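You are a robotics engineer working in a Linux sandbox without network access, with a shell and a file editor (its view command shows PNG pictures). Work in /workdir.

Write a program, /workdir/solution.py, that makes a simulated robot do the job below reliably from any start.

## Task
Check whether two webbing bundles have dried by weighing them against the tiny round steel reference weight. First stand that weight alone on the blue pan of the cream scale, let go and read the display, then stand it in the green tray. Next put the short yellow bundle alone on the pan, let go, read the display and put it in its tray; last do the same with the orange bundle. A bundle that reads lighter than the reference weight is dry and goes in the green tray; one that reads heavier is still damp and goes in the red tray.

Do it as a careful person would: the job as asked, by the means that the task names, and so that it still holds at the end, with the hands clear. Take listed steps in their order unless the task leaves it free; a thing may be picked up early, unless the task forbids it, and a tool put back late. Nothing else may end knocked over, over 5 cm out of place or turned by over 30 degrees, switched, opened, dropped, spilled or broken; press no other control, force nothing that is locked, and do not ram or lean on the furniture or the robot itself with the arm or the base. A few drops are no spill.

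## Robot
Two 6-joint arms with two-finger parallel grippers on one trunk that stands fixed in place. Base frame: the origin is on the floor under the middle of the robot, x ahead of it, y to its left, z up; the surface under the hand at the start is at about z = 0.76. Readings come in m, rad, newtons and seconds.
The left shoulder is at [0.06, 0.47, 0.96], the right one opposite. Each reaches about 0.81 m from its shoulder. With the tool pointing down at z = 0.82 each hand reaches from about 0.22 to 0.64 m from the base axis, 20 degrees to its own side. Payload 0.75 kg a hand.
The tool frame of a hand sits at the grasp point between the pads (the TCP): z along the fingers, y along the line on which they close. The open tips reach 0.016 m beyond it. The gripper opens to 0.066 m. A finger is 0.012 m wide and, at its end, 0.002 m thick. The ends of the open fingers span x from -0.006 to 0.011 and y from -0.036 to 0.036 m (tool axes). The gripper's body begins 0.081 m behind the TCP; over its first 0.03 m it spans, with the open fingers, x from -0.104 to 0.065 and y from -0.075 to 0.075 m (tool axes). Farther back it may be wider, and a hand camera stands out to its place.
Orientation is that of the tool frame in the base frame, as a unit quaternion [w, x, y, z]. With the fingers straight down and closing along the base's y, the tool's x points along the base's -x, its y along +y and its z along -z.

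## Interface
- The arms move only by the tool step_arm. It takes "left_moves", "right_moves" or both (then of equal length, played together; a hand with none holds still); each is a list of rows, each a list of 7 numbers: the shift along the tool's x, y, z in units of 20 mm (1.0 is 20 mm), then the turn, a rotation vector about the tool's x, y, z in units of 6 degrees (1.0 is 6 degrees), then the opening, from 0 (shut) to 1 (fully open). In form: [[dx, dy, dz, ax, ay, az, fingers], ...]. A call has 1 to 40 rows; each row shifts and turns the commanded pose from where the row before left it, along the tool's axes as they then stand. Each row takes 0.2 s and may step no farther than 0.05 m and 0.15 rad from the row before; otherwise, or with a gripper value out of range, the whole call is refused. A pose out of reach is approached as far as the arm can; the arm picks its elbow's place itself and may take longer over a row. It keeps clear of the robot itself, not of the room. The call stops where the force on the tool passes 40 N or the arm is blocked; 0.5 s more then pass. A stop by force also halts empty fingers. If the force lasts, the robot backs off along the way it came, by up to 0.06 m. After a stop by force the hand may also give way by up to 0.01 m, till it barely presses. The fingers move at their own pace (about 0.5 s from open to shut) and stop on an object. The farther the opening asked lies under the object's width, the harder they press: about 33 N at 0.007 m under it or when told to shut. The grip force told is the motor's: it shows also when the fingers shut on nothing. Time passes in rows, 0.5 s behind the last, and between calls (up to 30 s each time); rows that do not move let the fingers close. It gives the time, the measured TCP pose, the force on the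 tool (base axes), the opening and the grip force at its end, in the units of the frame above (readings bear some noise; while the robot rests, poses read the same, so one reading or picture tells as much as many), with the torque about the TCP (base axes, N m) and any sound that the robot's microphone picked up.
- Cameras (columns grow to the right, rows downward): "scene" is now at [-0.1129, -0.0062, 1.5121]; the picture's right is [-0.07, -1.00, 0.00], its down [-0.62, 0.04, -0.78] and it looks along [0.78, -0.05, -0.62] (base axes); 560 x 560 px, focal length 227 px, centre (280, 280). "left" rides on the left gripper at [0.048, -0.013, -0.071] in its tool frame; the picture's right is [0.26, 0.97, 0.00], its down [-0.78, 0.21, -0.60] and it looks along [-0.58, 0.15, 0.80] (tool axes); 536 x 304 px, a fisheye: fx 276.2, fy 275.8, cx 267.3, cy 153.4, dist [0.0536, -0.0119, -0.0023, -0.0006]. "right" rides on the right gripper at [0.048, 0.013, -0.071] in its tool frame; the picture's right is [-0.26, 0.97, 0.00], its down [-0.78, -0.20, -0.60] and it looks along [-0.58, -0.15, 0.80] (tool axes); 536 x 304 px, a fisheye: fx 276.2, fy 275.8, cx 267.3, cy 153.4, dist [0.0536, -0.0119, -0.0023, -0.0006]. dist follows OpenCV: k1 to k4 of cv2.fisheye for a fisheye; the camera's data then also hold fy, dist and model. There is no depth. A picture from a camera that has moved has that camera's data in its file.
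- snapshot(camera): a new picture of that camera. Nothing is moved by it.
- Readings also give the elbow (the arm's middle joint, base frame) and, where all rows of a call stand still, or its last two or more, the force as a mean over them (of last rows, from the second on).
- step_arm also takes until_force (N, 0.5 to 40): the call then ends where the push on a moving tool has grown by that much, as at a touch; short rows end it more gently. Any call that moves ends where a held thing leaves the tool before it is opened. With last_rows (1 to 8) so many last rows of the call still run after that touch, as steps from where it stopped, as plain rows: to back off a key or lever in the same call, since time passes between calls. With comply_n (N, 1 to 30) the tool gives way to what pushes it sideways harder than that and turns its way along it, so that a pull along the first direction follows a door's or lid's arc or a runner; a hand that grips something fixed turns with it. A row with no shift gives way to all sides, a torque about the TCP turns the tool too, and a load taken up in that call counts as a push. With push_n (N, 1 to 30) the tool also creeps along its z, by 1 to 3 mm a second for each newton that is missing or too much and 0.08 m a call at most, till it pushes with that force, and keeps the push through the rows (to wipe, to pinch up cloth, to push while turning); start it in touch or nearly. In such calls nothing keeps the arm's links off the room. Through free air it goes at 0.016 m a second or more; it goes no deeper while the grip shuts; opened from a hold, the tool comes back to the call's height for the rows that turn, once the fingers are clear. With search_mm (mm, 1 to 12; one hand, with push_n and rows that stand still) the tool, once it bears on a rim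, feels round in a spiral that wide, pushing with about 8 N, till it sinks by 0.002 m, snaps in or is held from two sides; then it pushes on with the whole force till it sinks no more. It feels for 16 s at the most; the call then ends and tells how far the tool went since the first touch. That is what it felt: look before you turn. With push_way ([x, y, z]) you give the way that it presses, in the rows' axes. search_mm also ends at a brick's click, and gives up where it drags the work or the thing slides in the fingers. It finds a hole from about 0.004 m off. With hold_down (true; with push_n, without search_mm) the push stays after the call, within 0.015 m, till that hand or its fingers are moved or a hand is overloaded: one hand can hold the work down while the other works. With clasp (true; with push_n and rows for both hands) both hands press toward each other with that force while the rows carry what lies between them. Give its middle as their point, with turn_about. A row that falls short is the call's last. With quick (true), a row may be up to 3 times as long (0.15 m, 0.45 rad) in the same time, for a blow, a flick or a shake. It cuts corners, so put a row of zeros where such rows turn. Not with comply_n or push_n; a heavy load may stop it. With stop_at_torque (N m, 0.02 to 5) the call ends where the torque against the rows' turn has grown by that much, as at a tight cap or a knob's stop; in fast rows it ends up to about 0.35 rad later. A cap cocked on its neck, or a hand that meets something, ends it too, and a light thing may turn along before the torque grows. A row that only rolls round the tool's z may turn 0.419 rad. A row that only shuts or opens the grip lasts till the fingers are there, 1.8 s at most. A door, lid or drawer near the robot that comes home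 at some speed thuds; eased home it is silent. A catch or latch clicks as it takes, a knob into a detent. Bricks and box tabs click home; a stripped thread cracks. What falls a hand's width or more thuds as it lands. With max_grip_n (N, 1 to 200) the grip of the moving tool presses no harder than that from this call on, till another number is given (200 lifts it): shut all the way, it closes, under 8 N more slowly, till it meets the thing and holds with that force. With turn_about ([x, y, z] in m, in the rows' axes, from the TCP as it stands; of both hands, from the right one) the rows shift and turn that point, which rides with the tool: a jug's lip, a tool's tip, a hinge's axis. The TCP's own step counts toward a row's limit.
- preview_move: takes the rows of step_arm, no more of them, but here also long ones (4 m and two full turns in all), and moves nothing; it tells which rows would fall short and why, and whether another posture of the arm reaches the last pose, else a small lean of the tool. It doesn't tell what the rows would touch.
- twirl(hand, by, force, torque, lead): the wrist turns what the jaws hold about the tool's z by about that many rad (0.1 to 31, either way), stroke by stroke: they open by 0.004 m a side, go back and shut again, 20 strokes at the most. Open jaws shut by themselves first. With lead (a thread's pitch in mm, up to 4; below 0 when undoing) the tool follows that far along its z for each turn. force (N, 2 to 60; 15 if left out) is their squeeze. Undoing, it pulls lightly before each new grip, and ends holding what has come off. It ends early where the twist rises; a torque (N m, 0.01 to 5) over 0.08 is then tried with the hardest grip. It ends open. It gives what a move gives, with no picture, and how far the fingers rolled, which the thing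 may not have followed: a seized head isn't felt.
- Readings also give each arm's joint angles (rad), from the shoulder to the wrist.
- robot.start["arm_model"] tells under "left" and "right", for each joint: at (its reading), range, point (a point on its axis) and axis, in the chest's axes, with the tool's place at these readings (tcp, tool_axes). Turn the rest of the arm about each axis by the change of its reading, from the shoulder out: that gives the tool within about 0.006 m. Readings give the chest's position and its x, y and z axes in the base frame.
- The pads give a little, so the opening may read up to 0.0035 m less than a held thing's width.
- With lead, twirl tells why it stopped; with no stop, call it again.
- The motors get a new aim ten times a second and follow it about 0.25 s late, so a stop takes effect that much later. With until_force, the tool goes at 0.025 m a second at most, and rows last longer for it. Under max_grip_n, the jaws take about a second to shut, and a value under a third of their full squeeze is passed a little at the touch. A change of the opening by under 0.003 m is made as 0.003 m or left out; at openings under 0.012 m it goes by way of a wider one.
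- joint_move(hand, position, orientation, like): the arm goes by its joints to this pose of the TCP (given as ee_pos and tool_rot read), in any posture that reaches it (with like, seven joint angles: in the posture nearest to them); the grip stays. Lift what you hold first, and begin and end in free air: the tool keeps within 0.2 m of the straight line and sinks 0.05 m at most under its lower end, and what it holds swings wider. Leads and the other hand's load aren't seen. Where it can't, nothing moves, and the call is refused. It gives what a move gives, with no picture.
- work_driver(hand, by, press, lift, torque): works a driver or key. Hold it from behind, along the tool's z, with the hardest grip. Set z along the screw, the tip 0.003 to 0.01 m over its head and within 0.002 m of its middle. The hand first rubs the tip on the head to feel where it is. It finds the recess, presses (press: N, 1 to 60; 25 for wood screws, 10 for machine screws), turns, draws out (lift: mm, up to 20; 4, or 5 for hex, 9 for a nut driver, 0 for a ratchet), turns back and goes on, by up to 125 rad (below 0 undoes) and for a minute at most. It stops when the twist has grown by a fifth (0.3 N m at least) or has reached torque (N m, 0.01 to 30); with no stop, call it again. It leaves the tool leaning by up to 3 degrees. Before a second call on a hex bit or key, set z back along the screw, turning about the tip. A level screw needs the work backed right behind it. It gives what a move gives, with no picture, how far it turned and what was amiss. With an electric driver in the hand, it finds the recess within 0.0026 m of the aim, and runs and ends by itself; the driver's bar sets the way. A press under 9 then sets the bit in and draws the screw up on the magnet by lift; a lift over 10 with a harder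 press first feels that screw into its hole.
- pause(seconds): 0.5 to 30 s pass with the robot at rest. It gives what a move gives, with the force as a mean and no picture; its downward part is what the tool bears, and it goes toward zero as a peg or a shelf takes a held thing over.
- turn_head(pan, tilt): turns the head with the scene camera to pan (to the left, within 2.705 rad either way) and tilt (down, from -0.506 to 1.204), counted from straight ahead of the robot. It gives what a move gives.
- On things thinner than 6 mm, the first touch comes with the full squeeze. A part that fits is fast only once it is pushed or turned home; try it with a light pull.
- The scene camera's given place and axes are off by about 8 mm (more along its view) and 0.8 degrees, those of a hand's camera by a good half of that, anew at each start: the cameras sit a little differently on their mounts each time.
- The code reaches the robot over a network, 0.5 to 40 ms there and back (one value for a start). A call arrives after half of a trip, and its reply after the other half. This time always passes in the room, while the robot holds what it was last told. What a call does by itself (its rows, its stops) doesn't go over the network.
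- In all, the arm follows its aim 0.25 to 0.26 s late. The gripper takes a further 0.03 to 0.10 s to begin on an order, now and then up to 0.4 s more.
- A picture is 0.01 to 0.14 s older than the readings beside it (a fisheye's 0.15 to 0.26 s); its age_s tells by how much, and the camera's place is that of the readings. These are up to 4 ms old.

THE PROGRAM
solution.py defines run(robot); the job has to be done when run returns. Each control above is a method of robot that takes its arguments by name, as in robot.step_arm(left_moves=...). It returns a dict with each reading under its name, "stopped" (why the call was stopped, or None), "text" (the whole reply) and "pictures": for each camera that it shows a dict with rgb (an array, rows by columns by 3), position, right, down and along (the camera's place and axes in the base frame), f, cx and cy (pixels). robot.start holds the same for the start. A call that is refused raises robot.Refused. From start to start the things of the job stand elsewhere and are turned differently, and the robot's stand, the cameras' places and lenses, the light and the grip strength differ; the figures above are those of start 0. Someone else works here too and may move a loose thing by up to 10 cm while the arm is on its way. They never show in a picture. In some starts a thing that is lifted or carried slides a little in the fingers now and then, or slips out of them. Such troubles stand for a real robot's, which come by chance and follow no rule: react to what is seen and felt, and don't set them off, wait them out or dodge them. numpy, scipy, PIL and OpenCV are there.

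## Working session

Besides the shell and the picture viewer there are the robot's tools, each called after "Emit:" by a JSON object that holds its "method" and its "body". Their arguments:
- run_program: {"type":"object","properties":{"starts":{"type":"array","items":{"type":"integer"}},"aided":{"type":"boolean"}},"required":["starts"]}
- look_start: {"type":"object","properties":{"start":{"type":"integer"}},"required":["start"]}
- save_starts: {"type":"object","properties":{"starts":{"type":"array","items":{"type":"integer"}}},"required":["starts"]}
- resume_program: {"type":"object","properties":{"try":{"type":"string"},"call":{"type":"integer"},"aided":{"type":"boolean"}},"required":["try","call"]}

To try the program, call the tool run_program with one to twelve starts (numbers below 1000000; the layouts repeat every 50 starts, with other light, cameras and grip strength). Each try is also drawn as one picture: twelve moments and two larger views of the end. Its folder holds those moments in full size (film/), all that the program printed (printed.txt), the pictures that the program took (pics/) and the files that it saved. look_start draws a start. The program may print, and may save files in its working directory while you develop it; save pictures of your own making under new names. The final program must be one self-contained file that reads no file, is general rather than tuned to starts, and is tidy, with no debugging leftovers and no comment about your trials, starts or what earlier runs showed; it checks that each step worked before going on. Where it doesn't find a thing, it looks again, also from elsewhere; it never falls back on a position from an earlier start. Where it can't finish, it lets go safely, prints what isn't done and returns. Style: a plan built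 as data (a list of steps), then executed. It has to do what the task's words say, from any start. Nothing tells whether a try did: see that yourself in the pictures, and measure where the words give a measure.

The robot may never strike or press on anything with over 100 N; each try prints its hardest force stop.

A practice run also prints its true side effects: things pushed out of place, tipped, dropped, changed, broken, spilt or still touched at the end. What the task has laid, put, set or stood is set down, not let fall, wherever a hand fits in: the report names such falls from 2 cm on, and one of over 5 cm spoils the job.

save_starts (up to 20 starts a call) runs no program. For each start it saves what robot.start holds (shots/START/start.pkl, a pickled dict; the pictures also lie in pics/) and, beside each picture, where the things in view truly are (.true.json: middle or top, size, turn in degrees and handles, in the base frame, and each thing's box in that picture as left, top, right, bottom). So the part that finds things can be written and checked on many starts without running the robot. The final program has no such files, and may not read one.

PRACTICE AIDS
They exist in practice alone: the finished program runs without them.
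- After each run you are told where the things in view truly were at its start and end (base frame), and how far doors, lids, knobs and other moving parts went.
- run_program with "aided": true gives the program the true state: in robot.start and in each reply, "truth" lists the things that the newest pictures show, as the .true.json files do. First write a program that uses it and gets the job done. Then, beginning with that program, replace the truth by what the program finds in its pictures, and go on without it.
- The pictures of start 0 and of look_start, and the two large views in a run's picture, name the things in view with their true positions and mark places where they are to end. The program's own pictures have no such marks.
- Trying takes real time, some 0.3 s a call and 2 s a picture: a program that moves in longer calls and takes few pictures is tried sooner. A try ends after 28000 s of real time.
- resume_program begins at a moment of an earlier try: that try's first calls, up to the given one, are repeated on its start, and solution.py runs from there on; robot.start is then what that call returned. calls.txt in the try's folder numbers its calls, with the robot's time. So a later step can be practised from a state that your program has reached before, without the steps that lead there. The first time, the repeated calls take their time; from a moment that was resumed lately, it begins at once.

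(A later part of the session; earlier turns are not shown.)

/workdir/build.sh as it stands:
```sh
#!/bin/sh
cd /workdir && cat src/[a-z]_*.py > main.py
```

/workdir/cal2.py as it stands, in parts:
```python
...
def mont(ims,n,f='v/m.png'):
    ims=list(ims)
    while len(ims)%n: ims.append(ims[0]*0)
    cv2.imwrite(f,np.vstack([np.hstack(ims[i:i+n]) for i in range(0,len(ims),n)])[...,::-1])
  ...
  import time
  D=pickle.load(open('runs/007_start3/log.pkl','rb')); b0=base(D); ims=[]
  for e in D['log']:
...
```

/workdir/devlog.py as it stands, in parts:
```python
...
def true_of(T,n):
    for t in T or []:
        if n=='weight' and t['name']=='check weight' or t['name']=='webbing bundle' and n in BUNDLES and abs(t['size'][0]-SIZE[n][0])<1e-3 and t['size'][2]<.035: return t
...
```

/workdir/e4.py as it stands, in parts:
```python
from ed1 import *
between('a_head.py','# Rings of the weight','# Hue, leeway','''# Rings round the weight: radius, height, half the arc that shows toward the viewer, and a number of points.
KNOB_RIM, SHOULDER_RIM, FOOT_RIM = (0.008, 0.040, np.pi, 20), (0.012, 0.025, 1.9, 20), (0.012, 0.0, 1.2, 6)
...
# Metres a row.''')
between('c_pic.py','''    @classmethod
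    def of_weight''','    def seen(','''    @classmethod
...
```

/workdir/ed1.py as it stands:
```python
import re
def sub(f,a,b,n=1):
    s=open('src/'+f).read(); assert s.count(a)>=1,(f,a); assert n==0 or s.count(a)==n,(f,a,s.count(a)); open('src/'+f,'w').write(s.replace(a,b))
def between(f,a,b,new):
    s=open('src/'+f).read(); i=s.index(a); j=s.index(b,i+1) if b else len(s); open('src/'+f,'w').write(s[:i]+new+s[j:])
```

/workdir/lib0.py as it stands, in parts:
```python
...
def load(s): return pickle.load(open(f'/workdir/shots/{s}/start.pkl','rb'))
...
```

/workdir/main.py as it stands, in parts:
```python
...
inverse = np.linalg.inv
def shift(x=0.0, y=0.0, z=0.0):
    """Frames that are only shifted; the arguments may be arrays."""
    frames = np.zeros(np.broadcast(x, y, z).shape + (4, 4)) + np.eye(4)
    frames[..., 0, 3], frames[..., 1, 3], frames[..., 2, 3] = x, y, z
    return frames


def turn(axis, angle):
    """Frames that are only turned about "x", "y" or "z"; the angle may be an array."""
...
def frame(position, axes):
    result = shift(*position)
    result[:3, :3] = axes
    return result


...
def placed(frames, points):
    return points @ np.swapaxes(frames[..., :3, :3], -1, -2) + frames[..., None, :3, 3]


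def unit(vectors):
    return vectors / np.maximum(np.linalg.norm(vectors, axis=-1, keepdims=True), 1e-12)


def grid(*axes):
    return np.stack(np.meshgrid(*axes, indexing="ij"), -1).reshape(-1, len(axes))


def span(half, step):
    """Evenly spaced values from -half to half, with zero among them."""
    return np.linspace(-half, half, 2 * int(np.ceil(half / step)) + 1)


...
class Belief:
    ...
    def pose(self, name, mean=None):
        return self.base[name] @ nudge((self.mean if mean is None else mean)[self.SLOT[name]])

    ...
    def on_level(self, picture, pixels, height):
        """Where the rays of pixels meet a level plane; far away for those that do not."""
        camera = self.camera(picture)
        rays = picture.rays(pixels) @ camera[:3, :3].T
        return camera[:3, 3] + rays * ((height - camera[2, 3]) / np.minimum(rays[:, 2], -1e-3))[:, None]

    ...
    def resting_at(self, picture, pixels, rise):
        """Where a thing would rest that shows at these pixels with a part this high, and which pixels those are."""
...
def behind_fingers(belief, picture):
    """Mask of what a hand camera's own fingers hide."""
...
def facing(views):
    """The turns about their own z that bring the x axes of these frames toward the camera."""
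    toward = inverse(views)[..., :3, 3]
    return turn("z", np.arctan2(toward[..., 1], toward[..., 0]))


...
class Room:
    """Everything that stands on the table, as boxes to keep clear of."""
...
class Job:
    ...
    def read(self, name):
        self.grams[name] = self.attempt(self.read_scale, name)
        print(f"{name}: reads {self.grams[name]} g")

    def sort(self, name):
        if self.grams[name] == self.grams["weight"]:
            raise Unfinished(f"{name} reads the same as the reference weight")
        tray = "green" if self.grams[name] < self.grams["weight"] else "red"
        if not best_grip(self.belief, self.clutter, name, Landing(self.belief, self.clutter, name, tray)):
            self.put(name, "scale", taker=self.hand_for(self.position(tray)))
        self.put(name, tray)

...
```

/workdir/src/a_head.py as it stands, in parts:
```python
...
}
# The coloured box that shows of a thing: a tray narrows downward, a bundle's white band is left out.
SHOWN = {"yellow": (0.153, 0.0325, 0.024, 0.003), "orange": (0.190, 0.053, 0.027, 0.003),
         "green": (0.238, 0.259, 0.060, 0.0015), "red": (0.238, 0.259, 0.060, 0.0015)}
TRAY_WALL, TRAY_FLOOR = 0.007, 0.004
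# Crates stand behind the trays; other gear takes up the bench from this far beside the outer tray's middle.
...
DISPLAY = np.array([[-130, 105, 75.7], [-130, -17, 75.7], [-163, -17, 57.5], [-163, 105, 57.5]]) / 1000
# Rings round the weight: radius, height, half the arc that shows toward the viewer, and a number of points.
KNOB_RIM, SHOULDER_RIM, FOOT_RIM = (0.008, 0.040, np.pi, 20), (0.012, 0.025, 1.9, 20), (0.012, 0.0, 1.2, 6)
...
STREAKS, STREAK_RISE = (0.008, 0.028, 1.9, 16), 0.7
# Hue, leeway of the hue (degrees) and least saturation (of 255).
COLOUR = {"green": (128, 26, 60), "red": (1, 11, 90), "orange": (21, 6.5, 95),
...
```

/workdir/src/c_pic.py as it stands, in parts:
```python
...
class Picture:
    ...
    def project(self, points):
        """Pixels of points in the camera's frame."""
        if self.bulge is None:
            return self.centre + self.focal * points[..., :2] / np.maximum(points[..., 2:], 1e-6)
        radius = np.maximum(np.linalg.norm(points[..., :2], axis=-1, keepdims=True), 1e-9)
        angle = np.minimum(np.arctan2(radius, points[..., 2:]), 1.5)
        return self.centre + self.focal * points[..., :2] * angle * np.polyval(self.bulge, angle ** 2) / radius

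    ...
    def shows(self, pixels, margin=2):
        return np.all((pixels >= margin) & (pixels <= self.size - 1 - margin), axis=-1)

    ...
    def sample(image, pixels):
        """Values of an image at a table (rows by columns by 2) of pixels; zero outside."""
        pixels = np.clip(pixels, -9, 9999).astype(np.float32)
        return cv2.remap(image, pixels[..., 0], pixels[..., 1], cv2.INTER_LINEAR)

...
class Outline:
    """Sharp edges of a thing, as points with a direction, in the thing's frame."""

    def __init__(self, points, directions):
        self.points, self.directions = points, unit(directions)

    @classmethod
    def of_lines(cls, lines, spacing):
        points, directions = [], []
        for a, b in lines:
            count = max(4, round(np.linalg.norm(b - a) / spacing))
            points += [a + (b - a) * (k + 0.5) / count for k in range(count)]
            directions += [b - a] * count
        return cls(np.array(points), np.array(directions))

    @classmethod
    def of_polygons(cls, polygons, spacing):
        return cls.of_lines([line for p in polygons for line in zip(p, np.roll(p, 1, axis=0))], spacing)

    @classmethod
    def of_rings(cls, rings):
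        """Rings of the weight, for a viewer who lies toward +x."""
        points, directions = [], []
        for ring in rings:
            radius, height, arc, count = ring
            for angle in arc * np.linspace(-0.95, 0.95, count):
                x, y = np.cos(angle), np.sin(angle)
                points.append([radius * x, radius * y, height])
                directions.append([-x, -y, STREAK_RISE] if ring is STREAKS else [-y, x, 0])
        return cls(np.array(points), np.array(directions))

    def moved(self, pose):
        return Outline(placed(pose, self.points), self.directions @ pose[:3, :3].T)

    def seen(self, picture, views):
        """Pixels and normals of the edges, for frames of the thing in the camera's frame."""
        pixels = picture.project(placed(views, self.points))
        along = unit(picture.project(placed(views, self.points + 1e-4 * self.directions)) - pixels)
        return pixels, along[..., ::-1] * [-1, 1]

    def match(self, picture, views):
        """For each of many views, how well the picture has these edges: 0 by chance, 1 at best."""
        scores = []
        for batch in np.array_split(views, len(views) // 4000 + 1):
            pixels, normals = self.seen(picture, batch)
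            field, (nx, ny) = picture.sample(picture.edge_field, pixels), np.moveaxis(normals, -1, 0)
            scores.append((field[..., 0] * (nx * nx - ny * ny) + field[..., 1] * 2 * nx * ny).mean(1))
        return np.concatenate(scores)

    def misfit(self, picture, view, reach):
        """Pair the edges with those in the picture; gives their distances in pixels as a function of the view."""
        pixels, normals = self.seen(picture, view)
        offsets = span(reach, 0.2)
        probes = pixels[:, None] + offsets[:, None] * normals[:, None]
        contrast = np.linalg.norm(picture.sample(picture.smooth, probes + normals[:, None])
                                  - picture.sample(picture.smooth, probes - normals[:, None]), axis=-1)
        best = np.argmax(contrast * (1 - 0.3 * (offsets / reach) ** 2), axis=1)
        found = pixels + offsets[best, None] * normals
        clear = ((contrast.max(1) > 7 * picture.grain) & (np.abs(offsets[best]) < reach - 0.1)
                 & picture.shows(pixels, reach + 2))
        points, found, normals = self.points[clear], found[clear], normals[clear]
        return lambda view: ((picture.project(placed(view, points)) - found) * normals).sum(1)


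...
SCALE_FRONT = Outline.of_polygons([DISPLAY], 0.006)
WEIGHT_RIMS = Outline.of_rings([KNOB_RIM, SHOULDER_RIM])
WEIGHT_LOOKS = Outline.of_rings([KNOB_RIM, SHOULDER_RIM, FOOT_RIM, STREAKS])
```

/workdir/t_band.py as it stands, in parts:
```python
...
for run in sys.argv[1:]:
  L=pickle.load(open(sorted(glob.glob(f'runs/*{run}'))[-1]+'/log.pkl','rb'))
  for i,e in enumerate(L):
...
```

View /workdir/v/m.png

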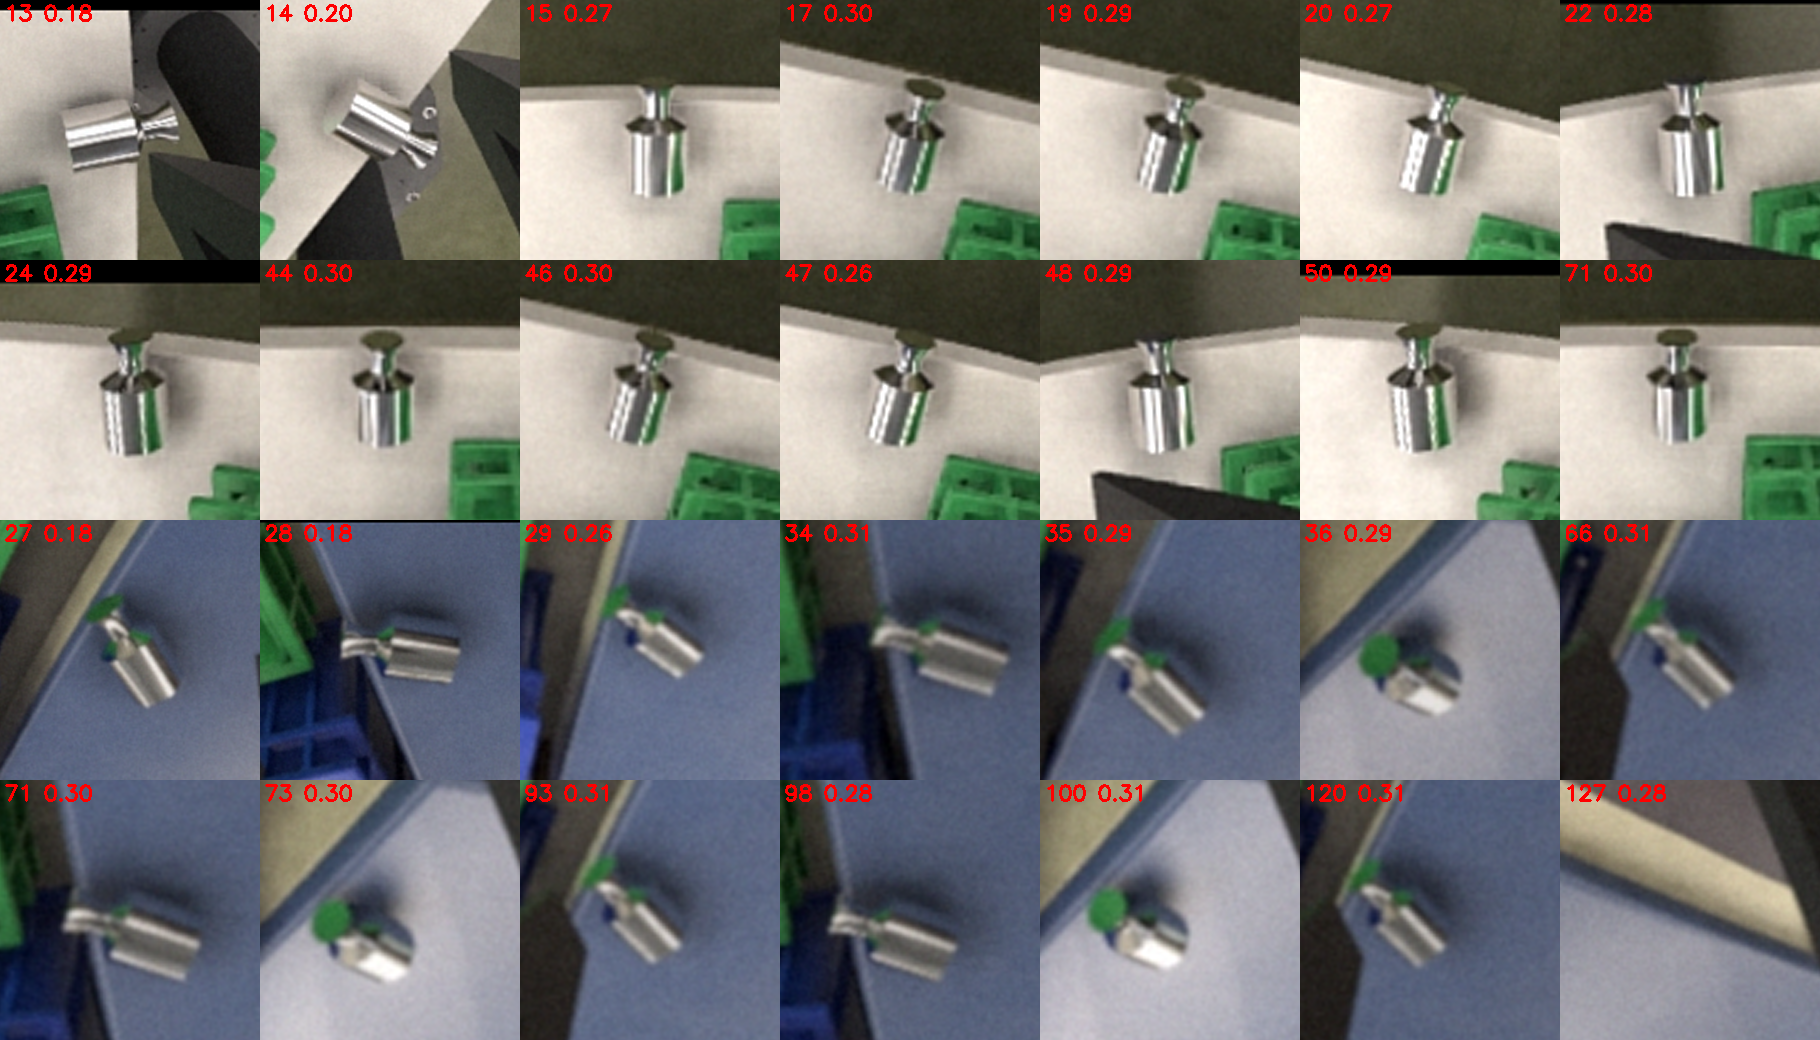

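```bash
cd /workdir && cp -r src src_ctx4 && python - <<'E'
from ed1 import *
between('a_head.py','# The coloured box that shows','TRAY_WALL,','''# The coloured box that shows of a thing. A tray narrows downward; a bundle's white band stands out round its layers.
SHOWN = {"yellow": (0.153, 0.034, 0.024, 0.0015), "orange": (0.190, 0.054, 0.028, 0.002),
         "green": (0.238, 0.259, 0.060, 0.0015), "red": (0.238, 0.259, 0.060, 0.0015)}
BAND_LENGTH = 0.0265
''')
between('a_head.py','# Rings round the weight','# Hue, leeway','''# Radius and height of the weight at its foot, shoulder, both ends of its neck, and knob.
FOOT, SHOULDER_RIM, COLLAR, NECK, KNOB = np.array([[12, 0], [12, 25], [4.2, 30], [4.2, 34], [8, 40]]) / 1000
''')
between('c_pic.py','    @classmethod\n    def of_rings','    def seen(','''    @classmethod
    def of_ring(cls, ring, arc, count):
        """The part of a ring (radius, height) round the z axis that lies within an arc to either side of +x."""
        angles = arc * np.linspace(-0.95, 0.95, count)
        x, y = np.cos(angles), np.sin(angles)
        return cls(np.c_[ring[0] * x, ring[0] * y, ring[1] + 0 * x], np.c_[-y, x, 0 * x])

    @classmethod
    def of_streaks(cls, low, high, angles, count):
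        """Lines that run from one ring to another, at these angles from +x."""
        angles, shares = grid(angles, (np.arange(count) + 0.5) / count).T
        a, b = (np.c_[radius * np.cos(angles), radius * np.sin(angles), z + 0 * angles] for radius, z in (low, high))
        return cls(a + (b - a) * shares[:, None], b - a)

    def __add__(self, other):
        return Outline(np.vstack([self.points, other.points]), np.vstack([self.directions, other.directions]))

    def moved(self, pose):
        return Outline(placed(pose, self.points), self.directions @ pose[:3, :3].T)

    def part(self, chosen):
        return Outline(self.points[chosen], self.directions[chosen])

''')
sub('c_pic.py','''    def misfit(self, picture, view, reach):''','''    def search(self, picture, views, *stages):
        """The best view and its match. Each stage tries its steps from the best views so far."""
        scores = self.match(picture, views)
        for steps in stages:
            views = (views[np.argsort(-scores)[:30], None] @ steps).reshape(-1, 4, 4)
            scores = self.match(picture, views)
        return views[np.argmax(scores)], scores.max()

    def misfit(self, picture, view, reach):''')
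between('c_pic.py','WEIGHT_RIMS =',None,'''# The weight for a viewer toward +x, from above and from the side: its edges, and those with the streaks that its
# polished faces show.
BOTH_SIDES = [-np.pi / 2, np.pi / 2]
WEIGHT_TOP = Outline.of_ring(KNOB, np.pi, 20) + Outline.of_ring(SHOULDER_RIM, 1.9, 20)
WEIGHT_TOP_SHINE = (WEIGHT_TOP + Outline.of_ring(FOOT, 1.2, 6)
                    + Outline.of_streaks(SHOULDER_RIM, COLLAR, np.linspace(-1.8, 1.8, 16), 1))
WEIGHT_SIDE = (Outline.of_ring(FOOT, 1.2, 12) + Outline.of_ring(SHOULDER_RIM, 1.2, 10) + Outline.of_ring(KNOB, 1.2, 8)
               + Outline.of_streaks(FOOT, SHOULDER_RIM, BOTH_SIDES, 6) + Outline.of_streaks(COLLAR, NECK, BOTH_SIDES, 2)
               + Outline.of_streaks(NECK, KNOB, BOTH_SIDES, 3))
WEIGHT_SIDE_SHINE = WEIGHT_SIDE + Outline.of_streaks(FOOT, SHOULDER_RIM, np.linspace(-1, 1, 7), 2)
''')
E
./build.sh; cat > t_lie.py <<'E'
from cal2 import *
import glob,sys,time
from devlog import true_of
LYING=shift(0.02,0,0.012)@turn('y',-np.pi/2)
def lying_views(belief,picture):
    camera=belief.camera(picture); pixels=grid(*(np.arange(0.0,size,2) for size in picture.size))
    field=picture.sample(cv2.GaussianBlur(picture.edge_field,(0,0),5),pixels.reshape(-1,picture.size[1]//2,2)).reshape(-1,2)
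    keep=np.linalg.norm(field,axis=1)>0.15; pixels,field=pixels[keep],field[keep]
    spots,idx=belief.resting_at(picture,pixels,0.012)
    near=np.linalg.norm(spots-camera[:3,3],axis=1)<0.35; spots,idx=spots[near],idx[near]
    angle=np.arctan2(field[idx,1],field[idx,0])/2
    ahead=belief.on_level(picture,pixels[idx]+np.c_[-np.sin(angle),np.cos(angle)],spots[:,2]+0.012)-spots
    yaw=np.arctan2(ahead[:,1],ahead[:,0])
    poses=(shift(*spots.T)@turn('z',np.array([yaw,yaw+np.pi]))@shift(0.0125,0,0.012)@turn('y',-np.pi/2)).reshape(-1,4,4)
    return inverse(camera)@poses
ims=[];neg=[]
for run in sys.argv[1:]:
  L=pickle.load(open(sorted(glob.glob(f'runs/*{run}'))[-1]+'/log.pkl','rb')); k=0
  for i,e in enumerate(L[:75]):
    p=e['p']
    if p.camera=='scene' or e['held']: continue
    t=true_of(e['truth'],'weight'); b=e['b'] or e['b0']; t0=time.time()
    V=lying_views(b,p)
    if not len(V): continue
    V=V@facing(V); px=.2/276
    st=grid(span(px,px),span(px,px),span(.01,.005),span(.12,.06)); steps=shift(st[:,2],st[:,0],st[:,1]+.0125)@turn('x',st[:,3])@shift(z=-.0125)
    best,sc=WEIGHT_SIDE_SHINE.search(p,V,steps); mid=placed(b.camera(p)@best,np.array([[0,0,.02]]))[0]
    lying=t and t['tilt']>30; err=np.linalg.norm(mid-t['centre']) if t else 9; vis=False
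    if t: C=placed(inverse(b.camera(p)),np.array([t['centre']])); c=p.project(C)[0]; d=np.linalg.norm(C); vis=p.shows(c,15) and d<.35 and not behind_fingers(b,p)[int(c[1]),int(c[0])]
    c=p.project(placed(best,WEIGHT_SIDE_SHINE.points)); m=c.mean(0); z=min(160/np.ptp(c,axis=0).max(),8); im=cv2.warpAffine(p.rgb,np.c_[z*np.eye(2),130-z*m],(260,260),flags=cv2.INTER_CUBIC)
    for u,v in (c-m)*z+130: cv2.circle(im,(int(u),int(v)),1,(255,0,255),-1)
    cv2.putText(im,f"{i} {sc:.2f} {np.linalg.norm(best[:3,3]):.2f}",(4,20),0,.6,(255,0,0),2)
    if lying and vis: print(run,i,len(V),'%.2f err %.0f d %.2f %.1fs'%(sc,err*1e3,d,time.time()-t0)); ims.append(im)
    else: neg.append((sc,im))
neg.sort(key=lambda a:-a[0]); print(np.round([a[0] for a in neg[:24]],2),len(neg))
mont(ims[:24]+[a[1] for a in neg[:16]],8)
E
python t_lie.py 009_start14 009_start27 009_start4
```

```text
009_start14 13 15814 0.53 err 4 d 0.18 0.3s
009_start14 14 20600 0.49 err 3 d 0.20 0.3s
009_start14 15 9246 0.54 err 5 d 0.27 0.2s
009_start14 17 5972 0.51 err 1 d 0.30 0.2s
009_start14 19 6190 0.61 err 2 d 0.29 0.2s
009_start14 20 9302 0.53 err 7 d 0.27 0.2s
009_start14 22 8606 0.50 err 1 d 0.28 0.2s
009_start14 24 11626 0.62 err 0 d 0.29 0.2s
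009_start14 44 5758 0.63 err 3 d 0.30 0.2s
009_start14 46 6152 0.55 err 4 d 0.30 0.2s
009_start14 47 8814 0.55 err 4 d 0.26 0.2s
009_start14 48 8028 0.51 err 2 d 0.29 0.2s
009_start14 50 11768 0.63 err 4 d 0.29 0.2s
009_start14 71 6148 0.61 err 6 d 0.30 0.2s
009_start14 73 6240 0.54 err 7 d 0.30 0.2s
009_start14 74 8826 0.57 err 6 d 0.27 0.2s
009_start27 27 9402 0.41 err 2 d 0.18 0.2s
009_start27 28 8088 0.39 err 11 d 0.18 0.2s
009_start27 29 3306 0.29 err 7 d 0.26 0.1s
009_start27 34 964 0.23 err 15 d 0.31 0.1s
009_start27 35 1752 0.32 err 12 d 0.29 0.1s
009_start27 36 9416 0.33 err 21 d 0.29 0.2s
009_start27 66 486 0.38 err 6 d 0.31 0.1s
009_start27 71 696 0.25 err 9 d 0.30 0.1s
009_start27 73 9098 0.44 err 23 d 0.30 0.2s
[0.47 0.44 0.44 0.44 0.43 0.43 0.42 0.41 0.41 0.41 0.4  0.4  0.4  0.4  0.39 0.39 0.39 0.38 0.38 0.38 0.38 0.38 0.38 0.38] 167
```

View /workdir/v/m.png

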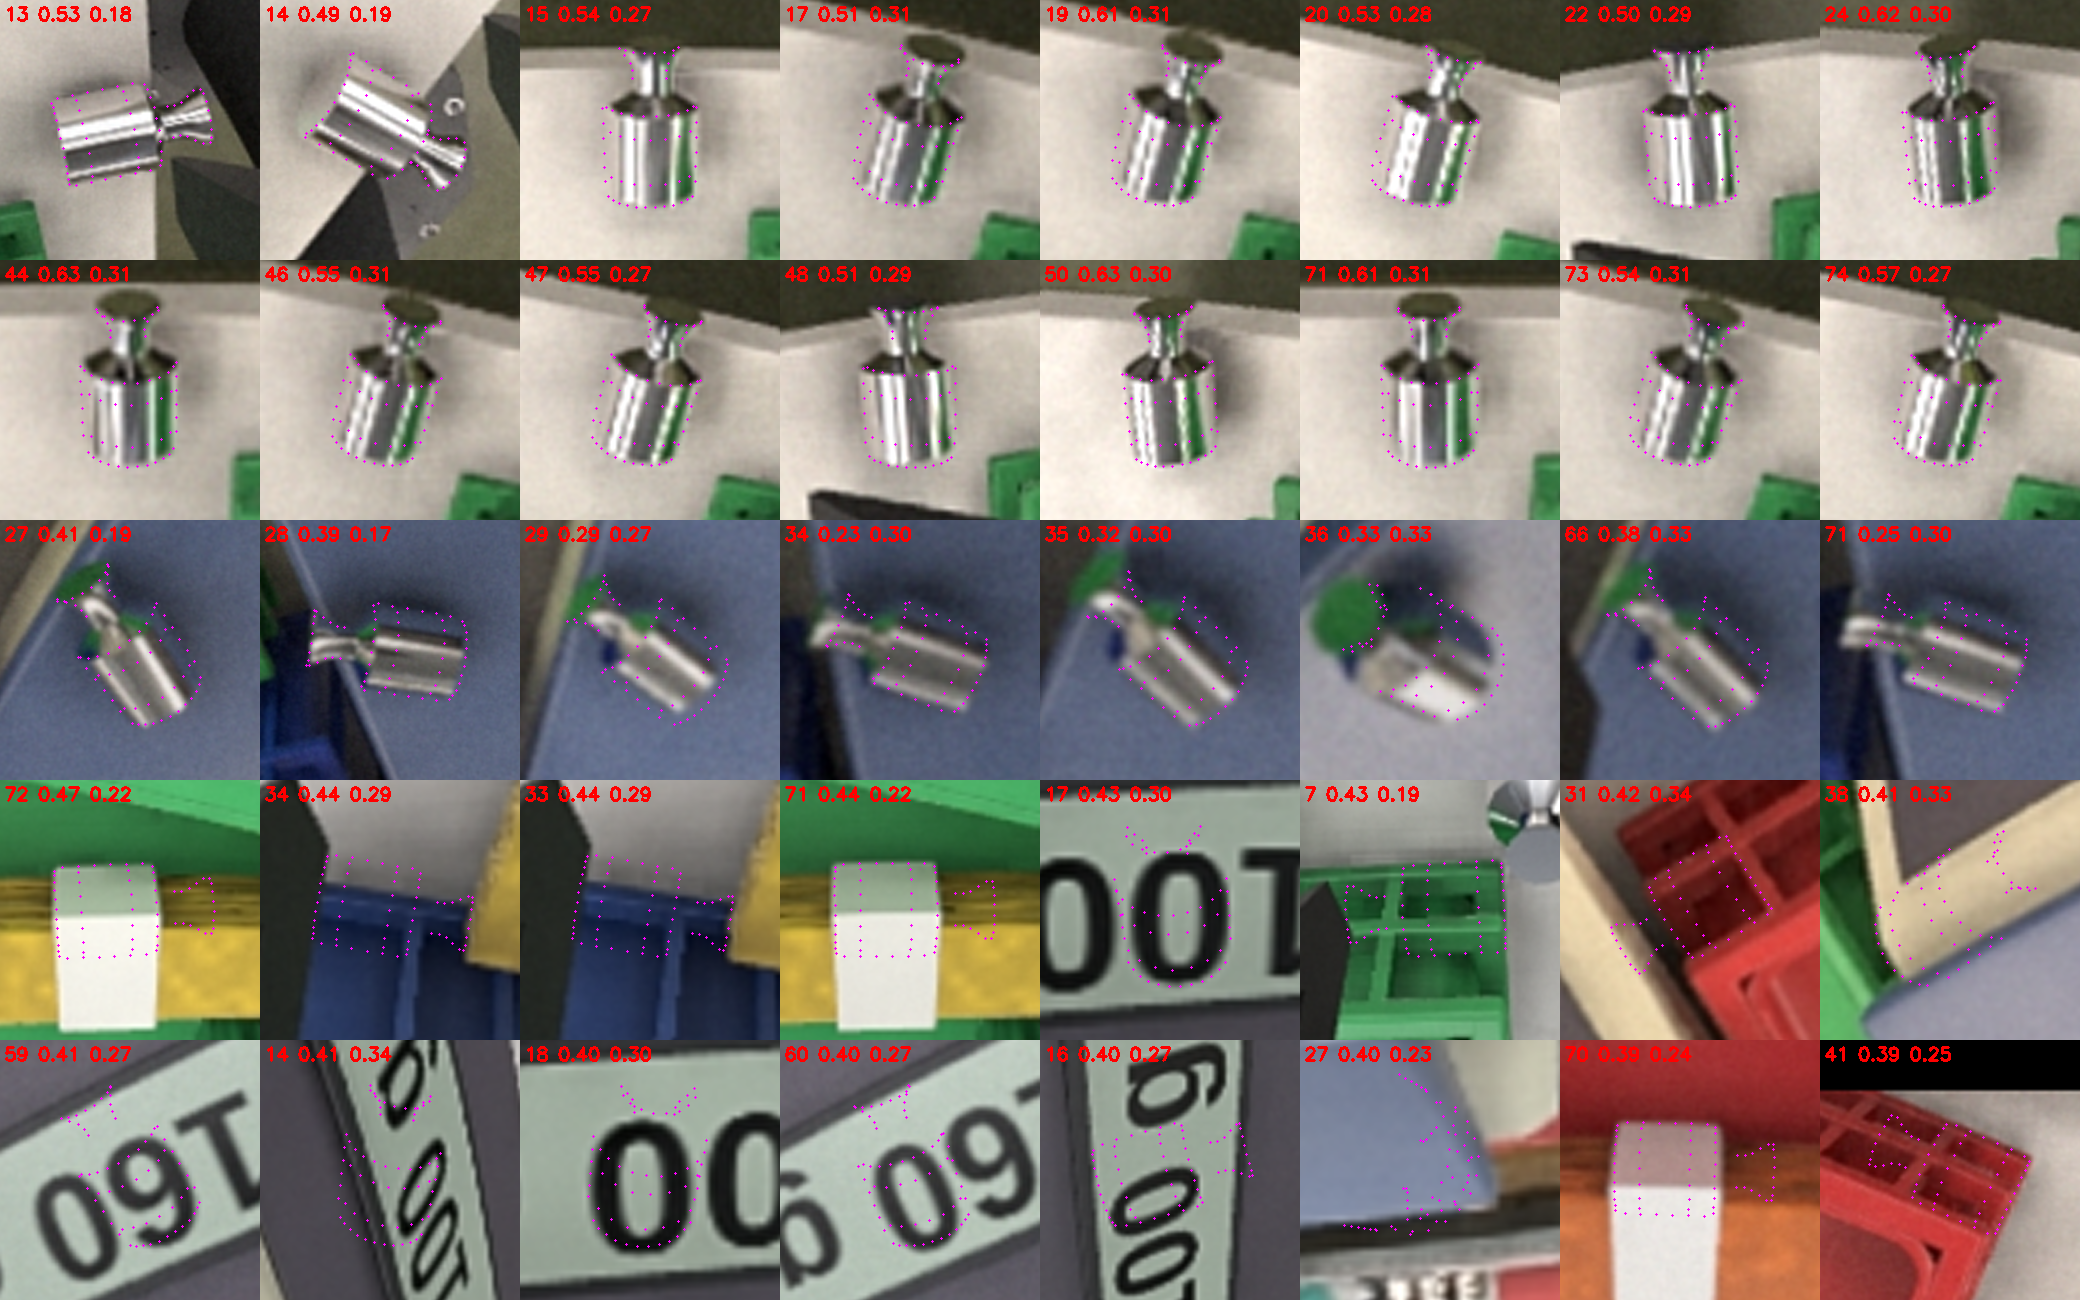

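```bash
cd /workdir && python - <<'E'
s=open('t_lie.py').read()
s=s.replace("def lying_views(belief,picture):","def lying_views(belief,picture,clutter):")
s=s.replace("keep=np.linalg.norm(field,axis=1)>0.15;","""grey=cv2.blur((picture.hsv[...,1]<70).astype(np.float32)*~behind_fingers(belief,picture),(9,9))[pixels[:,1].astype(int),pixels[:,0].astype(int)]
    keep=(np.linalg.norm(field,axis=1)>0.1)&(grey>0.6);""")
s=s.replace("spots,idx=spots[near],idx[near]","""spots,idx=spots[near],idx[near]
    if not len(spots): return []
    sights=np.linspace(spots+[0,0,0.012],spots+0.15*unit(camera[:3,3]-spots),16,axis=1)
    near=Room(belief,clutter,without=('weight','table')).gap(sights)>0.003; spots,idx=spots[near],idx[near]""")
s=s.replace("lying_views(b,p)","lying_views(b,p,e['crates'])")
open('t_lie.py','w').write(s)
E
python t_lie.py 009_start14 009_start27 009_start4 009_start46 009_start9 008_start0
```

```text
009_start14 13 7716 0.53 err 4 d 0.18 0.2s
009_start14 14 7430 0.49 err 3 d 0.20 0.2s
009_start14 15 5970 0.54 err 5 d 0.27 0.2s
009_start14 17 4408 0.51 err 1 d 0.30 0.2s
009_start14 19 4576 0.61 err 2 d 0.29 0.2s
009_start14 20 5232 0.53 err 7 d 0.27 0.2s
009_start14 22 5616 0.50 err 1 d 0.28 0.2s
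009_start14 24 6898 0.62 err 0 d 0.29 0.2s
009_start14 44 3650 0.63 err 3 d 0.30 0.1s
009_start14 46 4518 0.55 err 4 d 0.30 0.2s
009_start14 47 5778 0.55 err 4 d 0.26 0.2s
009_start14 48 5320 0.51 err 2 d 0.29 0.2s
009_start14 50 6998 0.63 err 4 d 0.29 0.2s
009_start14 71 3834 0.61 err 6 d 0.30 0.2s
009_start14 73 4578 0.54 err 7 d 0.30 0.2s
009_start14 74 5768 0.57 err 6 d 0.27 0.2s
009_start27 27 2788 0.41 err 2 d 0.18 0.1s
009_start27 28 2048 0.39 err 11 d 0.18 0.1s
009_start27 29 814 0.29 err 7 d 0.26 0.1s
009_start27 34 546 0.23 err 15 d 0.31 0.1s
009_start27 35 596 0.32 err 12 d 0.29 0.1s
009_start27 36 1684 0.33 err 21 d 0.29 0.1s
009_start27 66 328 0.38 err 6 d 0.31 0.1s
009_start27 71 448 0.25 err 9 d 0.30 0.1s
009_start27 73 1656 0.44 err 23 d 0.30 0.1s
[0.43 0.41 0.39 0.38 0.38 0.38 0.38 0.37 0.37 0.37 0.37 0.36 0.36 0.36 0.35 0.35 0.35 0.35 0.35 0.35 0.35 0.34 0.34 0.34] 330
```

View /workdir/v/m.png

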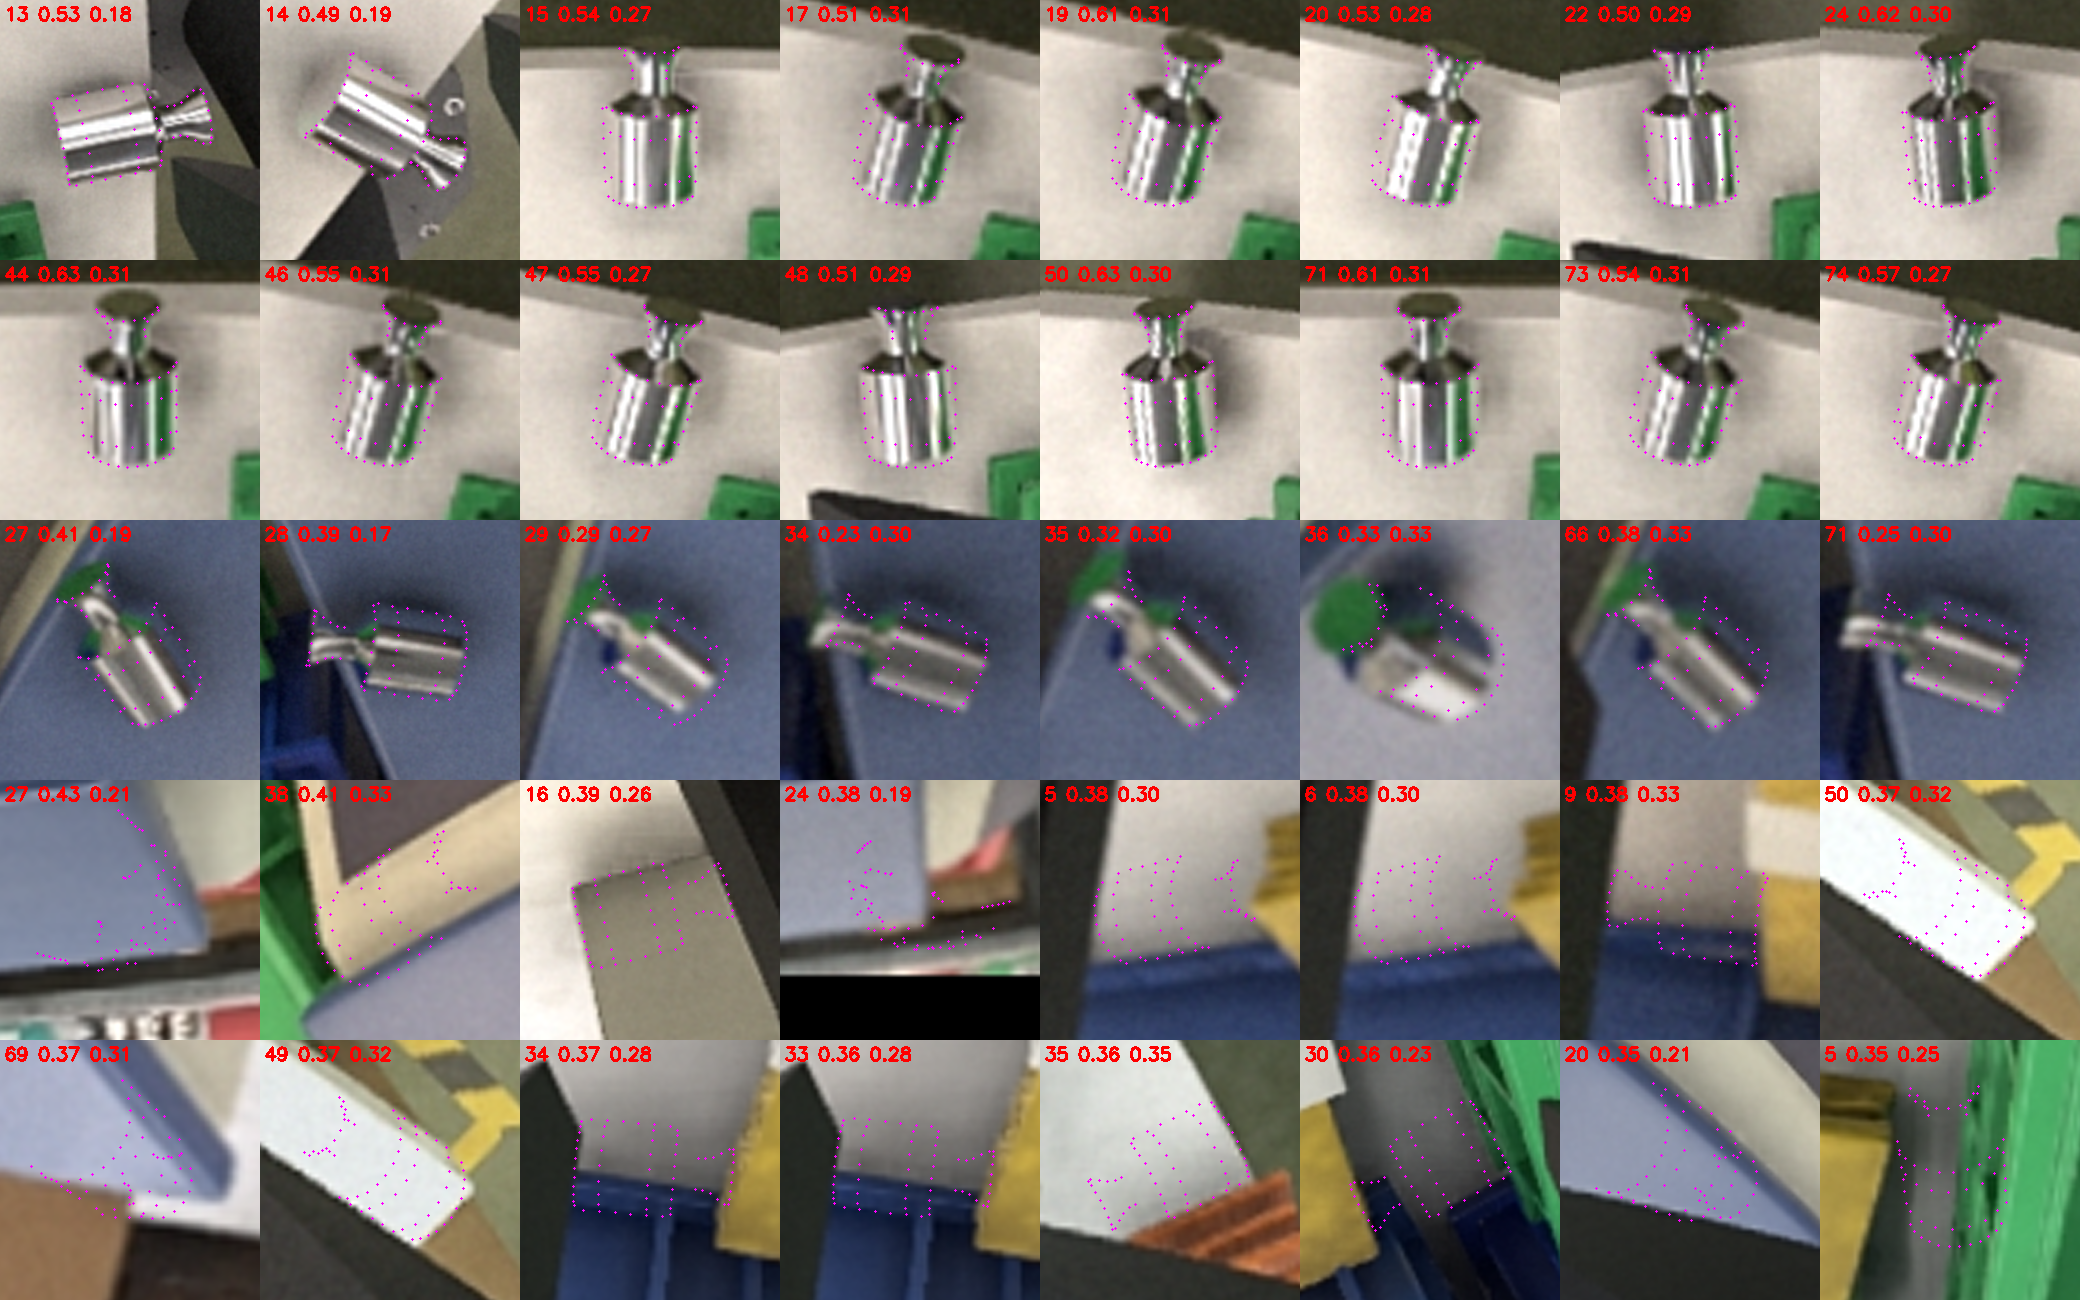

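```bash
cd /workdir && python - <<'E'
from ed1 import *
sub('c_pic.py','''    """Sharp edges of a thing, as points with a direction, in the thing's frame."""

    def __init__(self, points, directions):
        self.points, self.directions = points, unit(directions)
''','''    """Sharp edges of a thing, as points with a direction, in the thing's frame. They may fall into groups."""

    def __init__(self, points, directions, groups=0):
        self.points, self.directions, self.groups = points, unit(directions), groups + np.zeros(len(points), int)

    @classmethod
    def of_groups(cls, *parts):
        whole = sum(parts[1:], parts[0])
        return cls(whole.points, whole.directions, np.repeat(range(len(parts)), [len(part.points) for part in parts]))
''')
sub('c_pic.py','self.directions @ pose[:3, :3].T)','self.directions @ pose[:3, :3].T, self.groups)')
sub('c_pic.py','self.directions[chosen])','self.directions[chosen], self.groups[chosen])')
between('c_pic.py','    def match(','    def search(','''    def match(self, picture, views):
        """For each of many views, how well the picture has every group of these edges: 0 by chance, 1 at best."""
        members, scores = self.groups[:, None] == np.unique(self.groups), []
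        for batch in np.array_split(views, len(views) // 4000 + 1):
            pixels, normals = self.seen(picture, batch)
            field, (nx, ny) = picture.sample(picture.edge_field, pixels), np.moveaxis(normals, -1, 0)
            scores.append((field[..., 0] * (nx * nx - ny * ny) + field[..., 1] * 2 * nx * ny) @ members / members.sum(0))
        return np.exp(np.log(np.maximum(np.vstack(scores), 0.01)).mean(1))

''')
between('c_pic.py','WEIGHT_SIDE_SHINE =',None,'''WEIGHT_SIDE_SHINE = Outline.of_groups(
    Outline.of_ring(FOOT, 1.0, 10), Outline.of_ring(SHOULDER_RIM, 1.2, 10) + Outline.of_ring(KNOB, 1.2, 6),
    Outline.of_streaks(FOOT, SHOULDER_RIM, np.linspace(-0.8, 0, 5), 3),
    Outline.of_streaks(FOOT, SHOULDER_RIM, np.linspace(0, 0.8, 5), 3),
    Outline.of_streaks(COLLAR, NECK, np.linspace(-1.4, 1.4, 5), 2) + Outline.of_streaks(NECK, KNOB, BOTH_SIDES, 3))
''')
E
./build.sh; python t_lie.py 009_start14 009_start27 009_start4 009_start46 009_start9 008_start0
```

```text
009_start14 13 7716 0.58 err 7 d 0.18 0.3s
009_start14 14 7430 0.60 err 7 d 0.20 0.3s
009_start14 15 5970 0.60 err 3 d 0.27 0.2s
009_start14 17 4408 0.48 err 2 d 0.30 0.2s
009_start14 19 4576 0.60 err 2 d 0.29 0.2s
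009_start14 20 5232 0.58 err 7 d 0.27 0.2s
009_start14 22 5616 0.50 err 6 d 0.28 0.2s
009_start14 24 6898 0.61 err 0 d 0.29 0.2s
009_start14 44 3650 0.64 err 4 d 0.30 0.2s
009_start14 46 4518 0.49 err 4 d 0.30 0.2s
009_start14 47 5778 0.58 err 4 d 0.26 0.2s
009_start14 48 5320 0.54 err 2 d 0.29 0.2s
009_start14 50 6998 0.67 err 3 d 0.29 0.2s
009_start14 71 3834 0.61 err 6 d 0.30 0.2s
009_start14 73 4578 0.51 err 7 d 0.30 0.2s
009_start14 74 5768 0.58 err 6 d 0.27 0.2s
009_start27 27 2788 0.52 err 0 d 0.18 0.2s
009_start27 28 2048 0.38 err 11 d 0.18 0.2s
009_start27 29 814 0.24 err 10 d 0.26 0.1s
009_start27 34 546 0.21 err 14 d 0.31 0.1s
009_start27 35 596 0.23 err 15 d 0.29 0.1s
009_start27 36 1684 0.30 err 16 d 0.29 0.1s
009_start27 66 328 0.41 err 3 d 0.31 0.1s
009_start27 71 448 0.21 err 10 d 0.30 0.1s
009_start27 73 1656 0.35 err 23 d 0.30 0.1s
[0.43 0.42 0.42 0.41 0.39 0.37 0.35 0.35 0.35 0.34 0.33 0.33 0.32 0.32 0.32 0.32 0.32 0.32 0.31 0.31 0.3  0.3  0.3  0.3 ] 330
```

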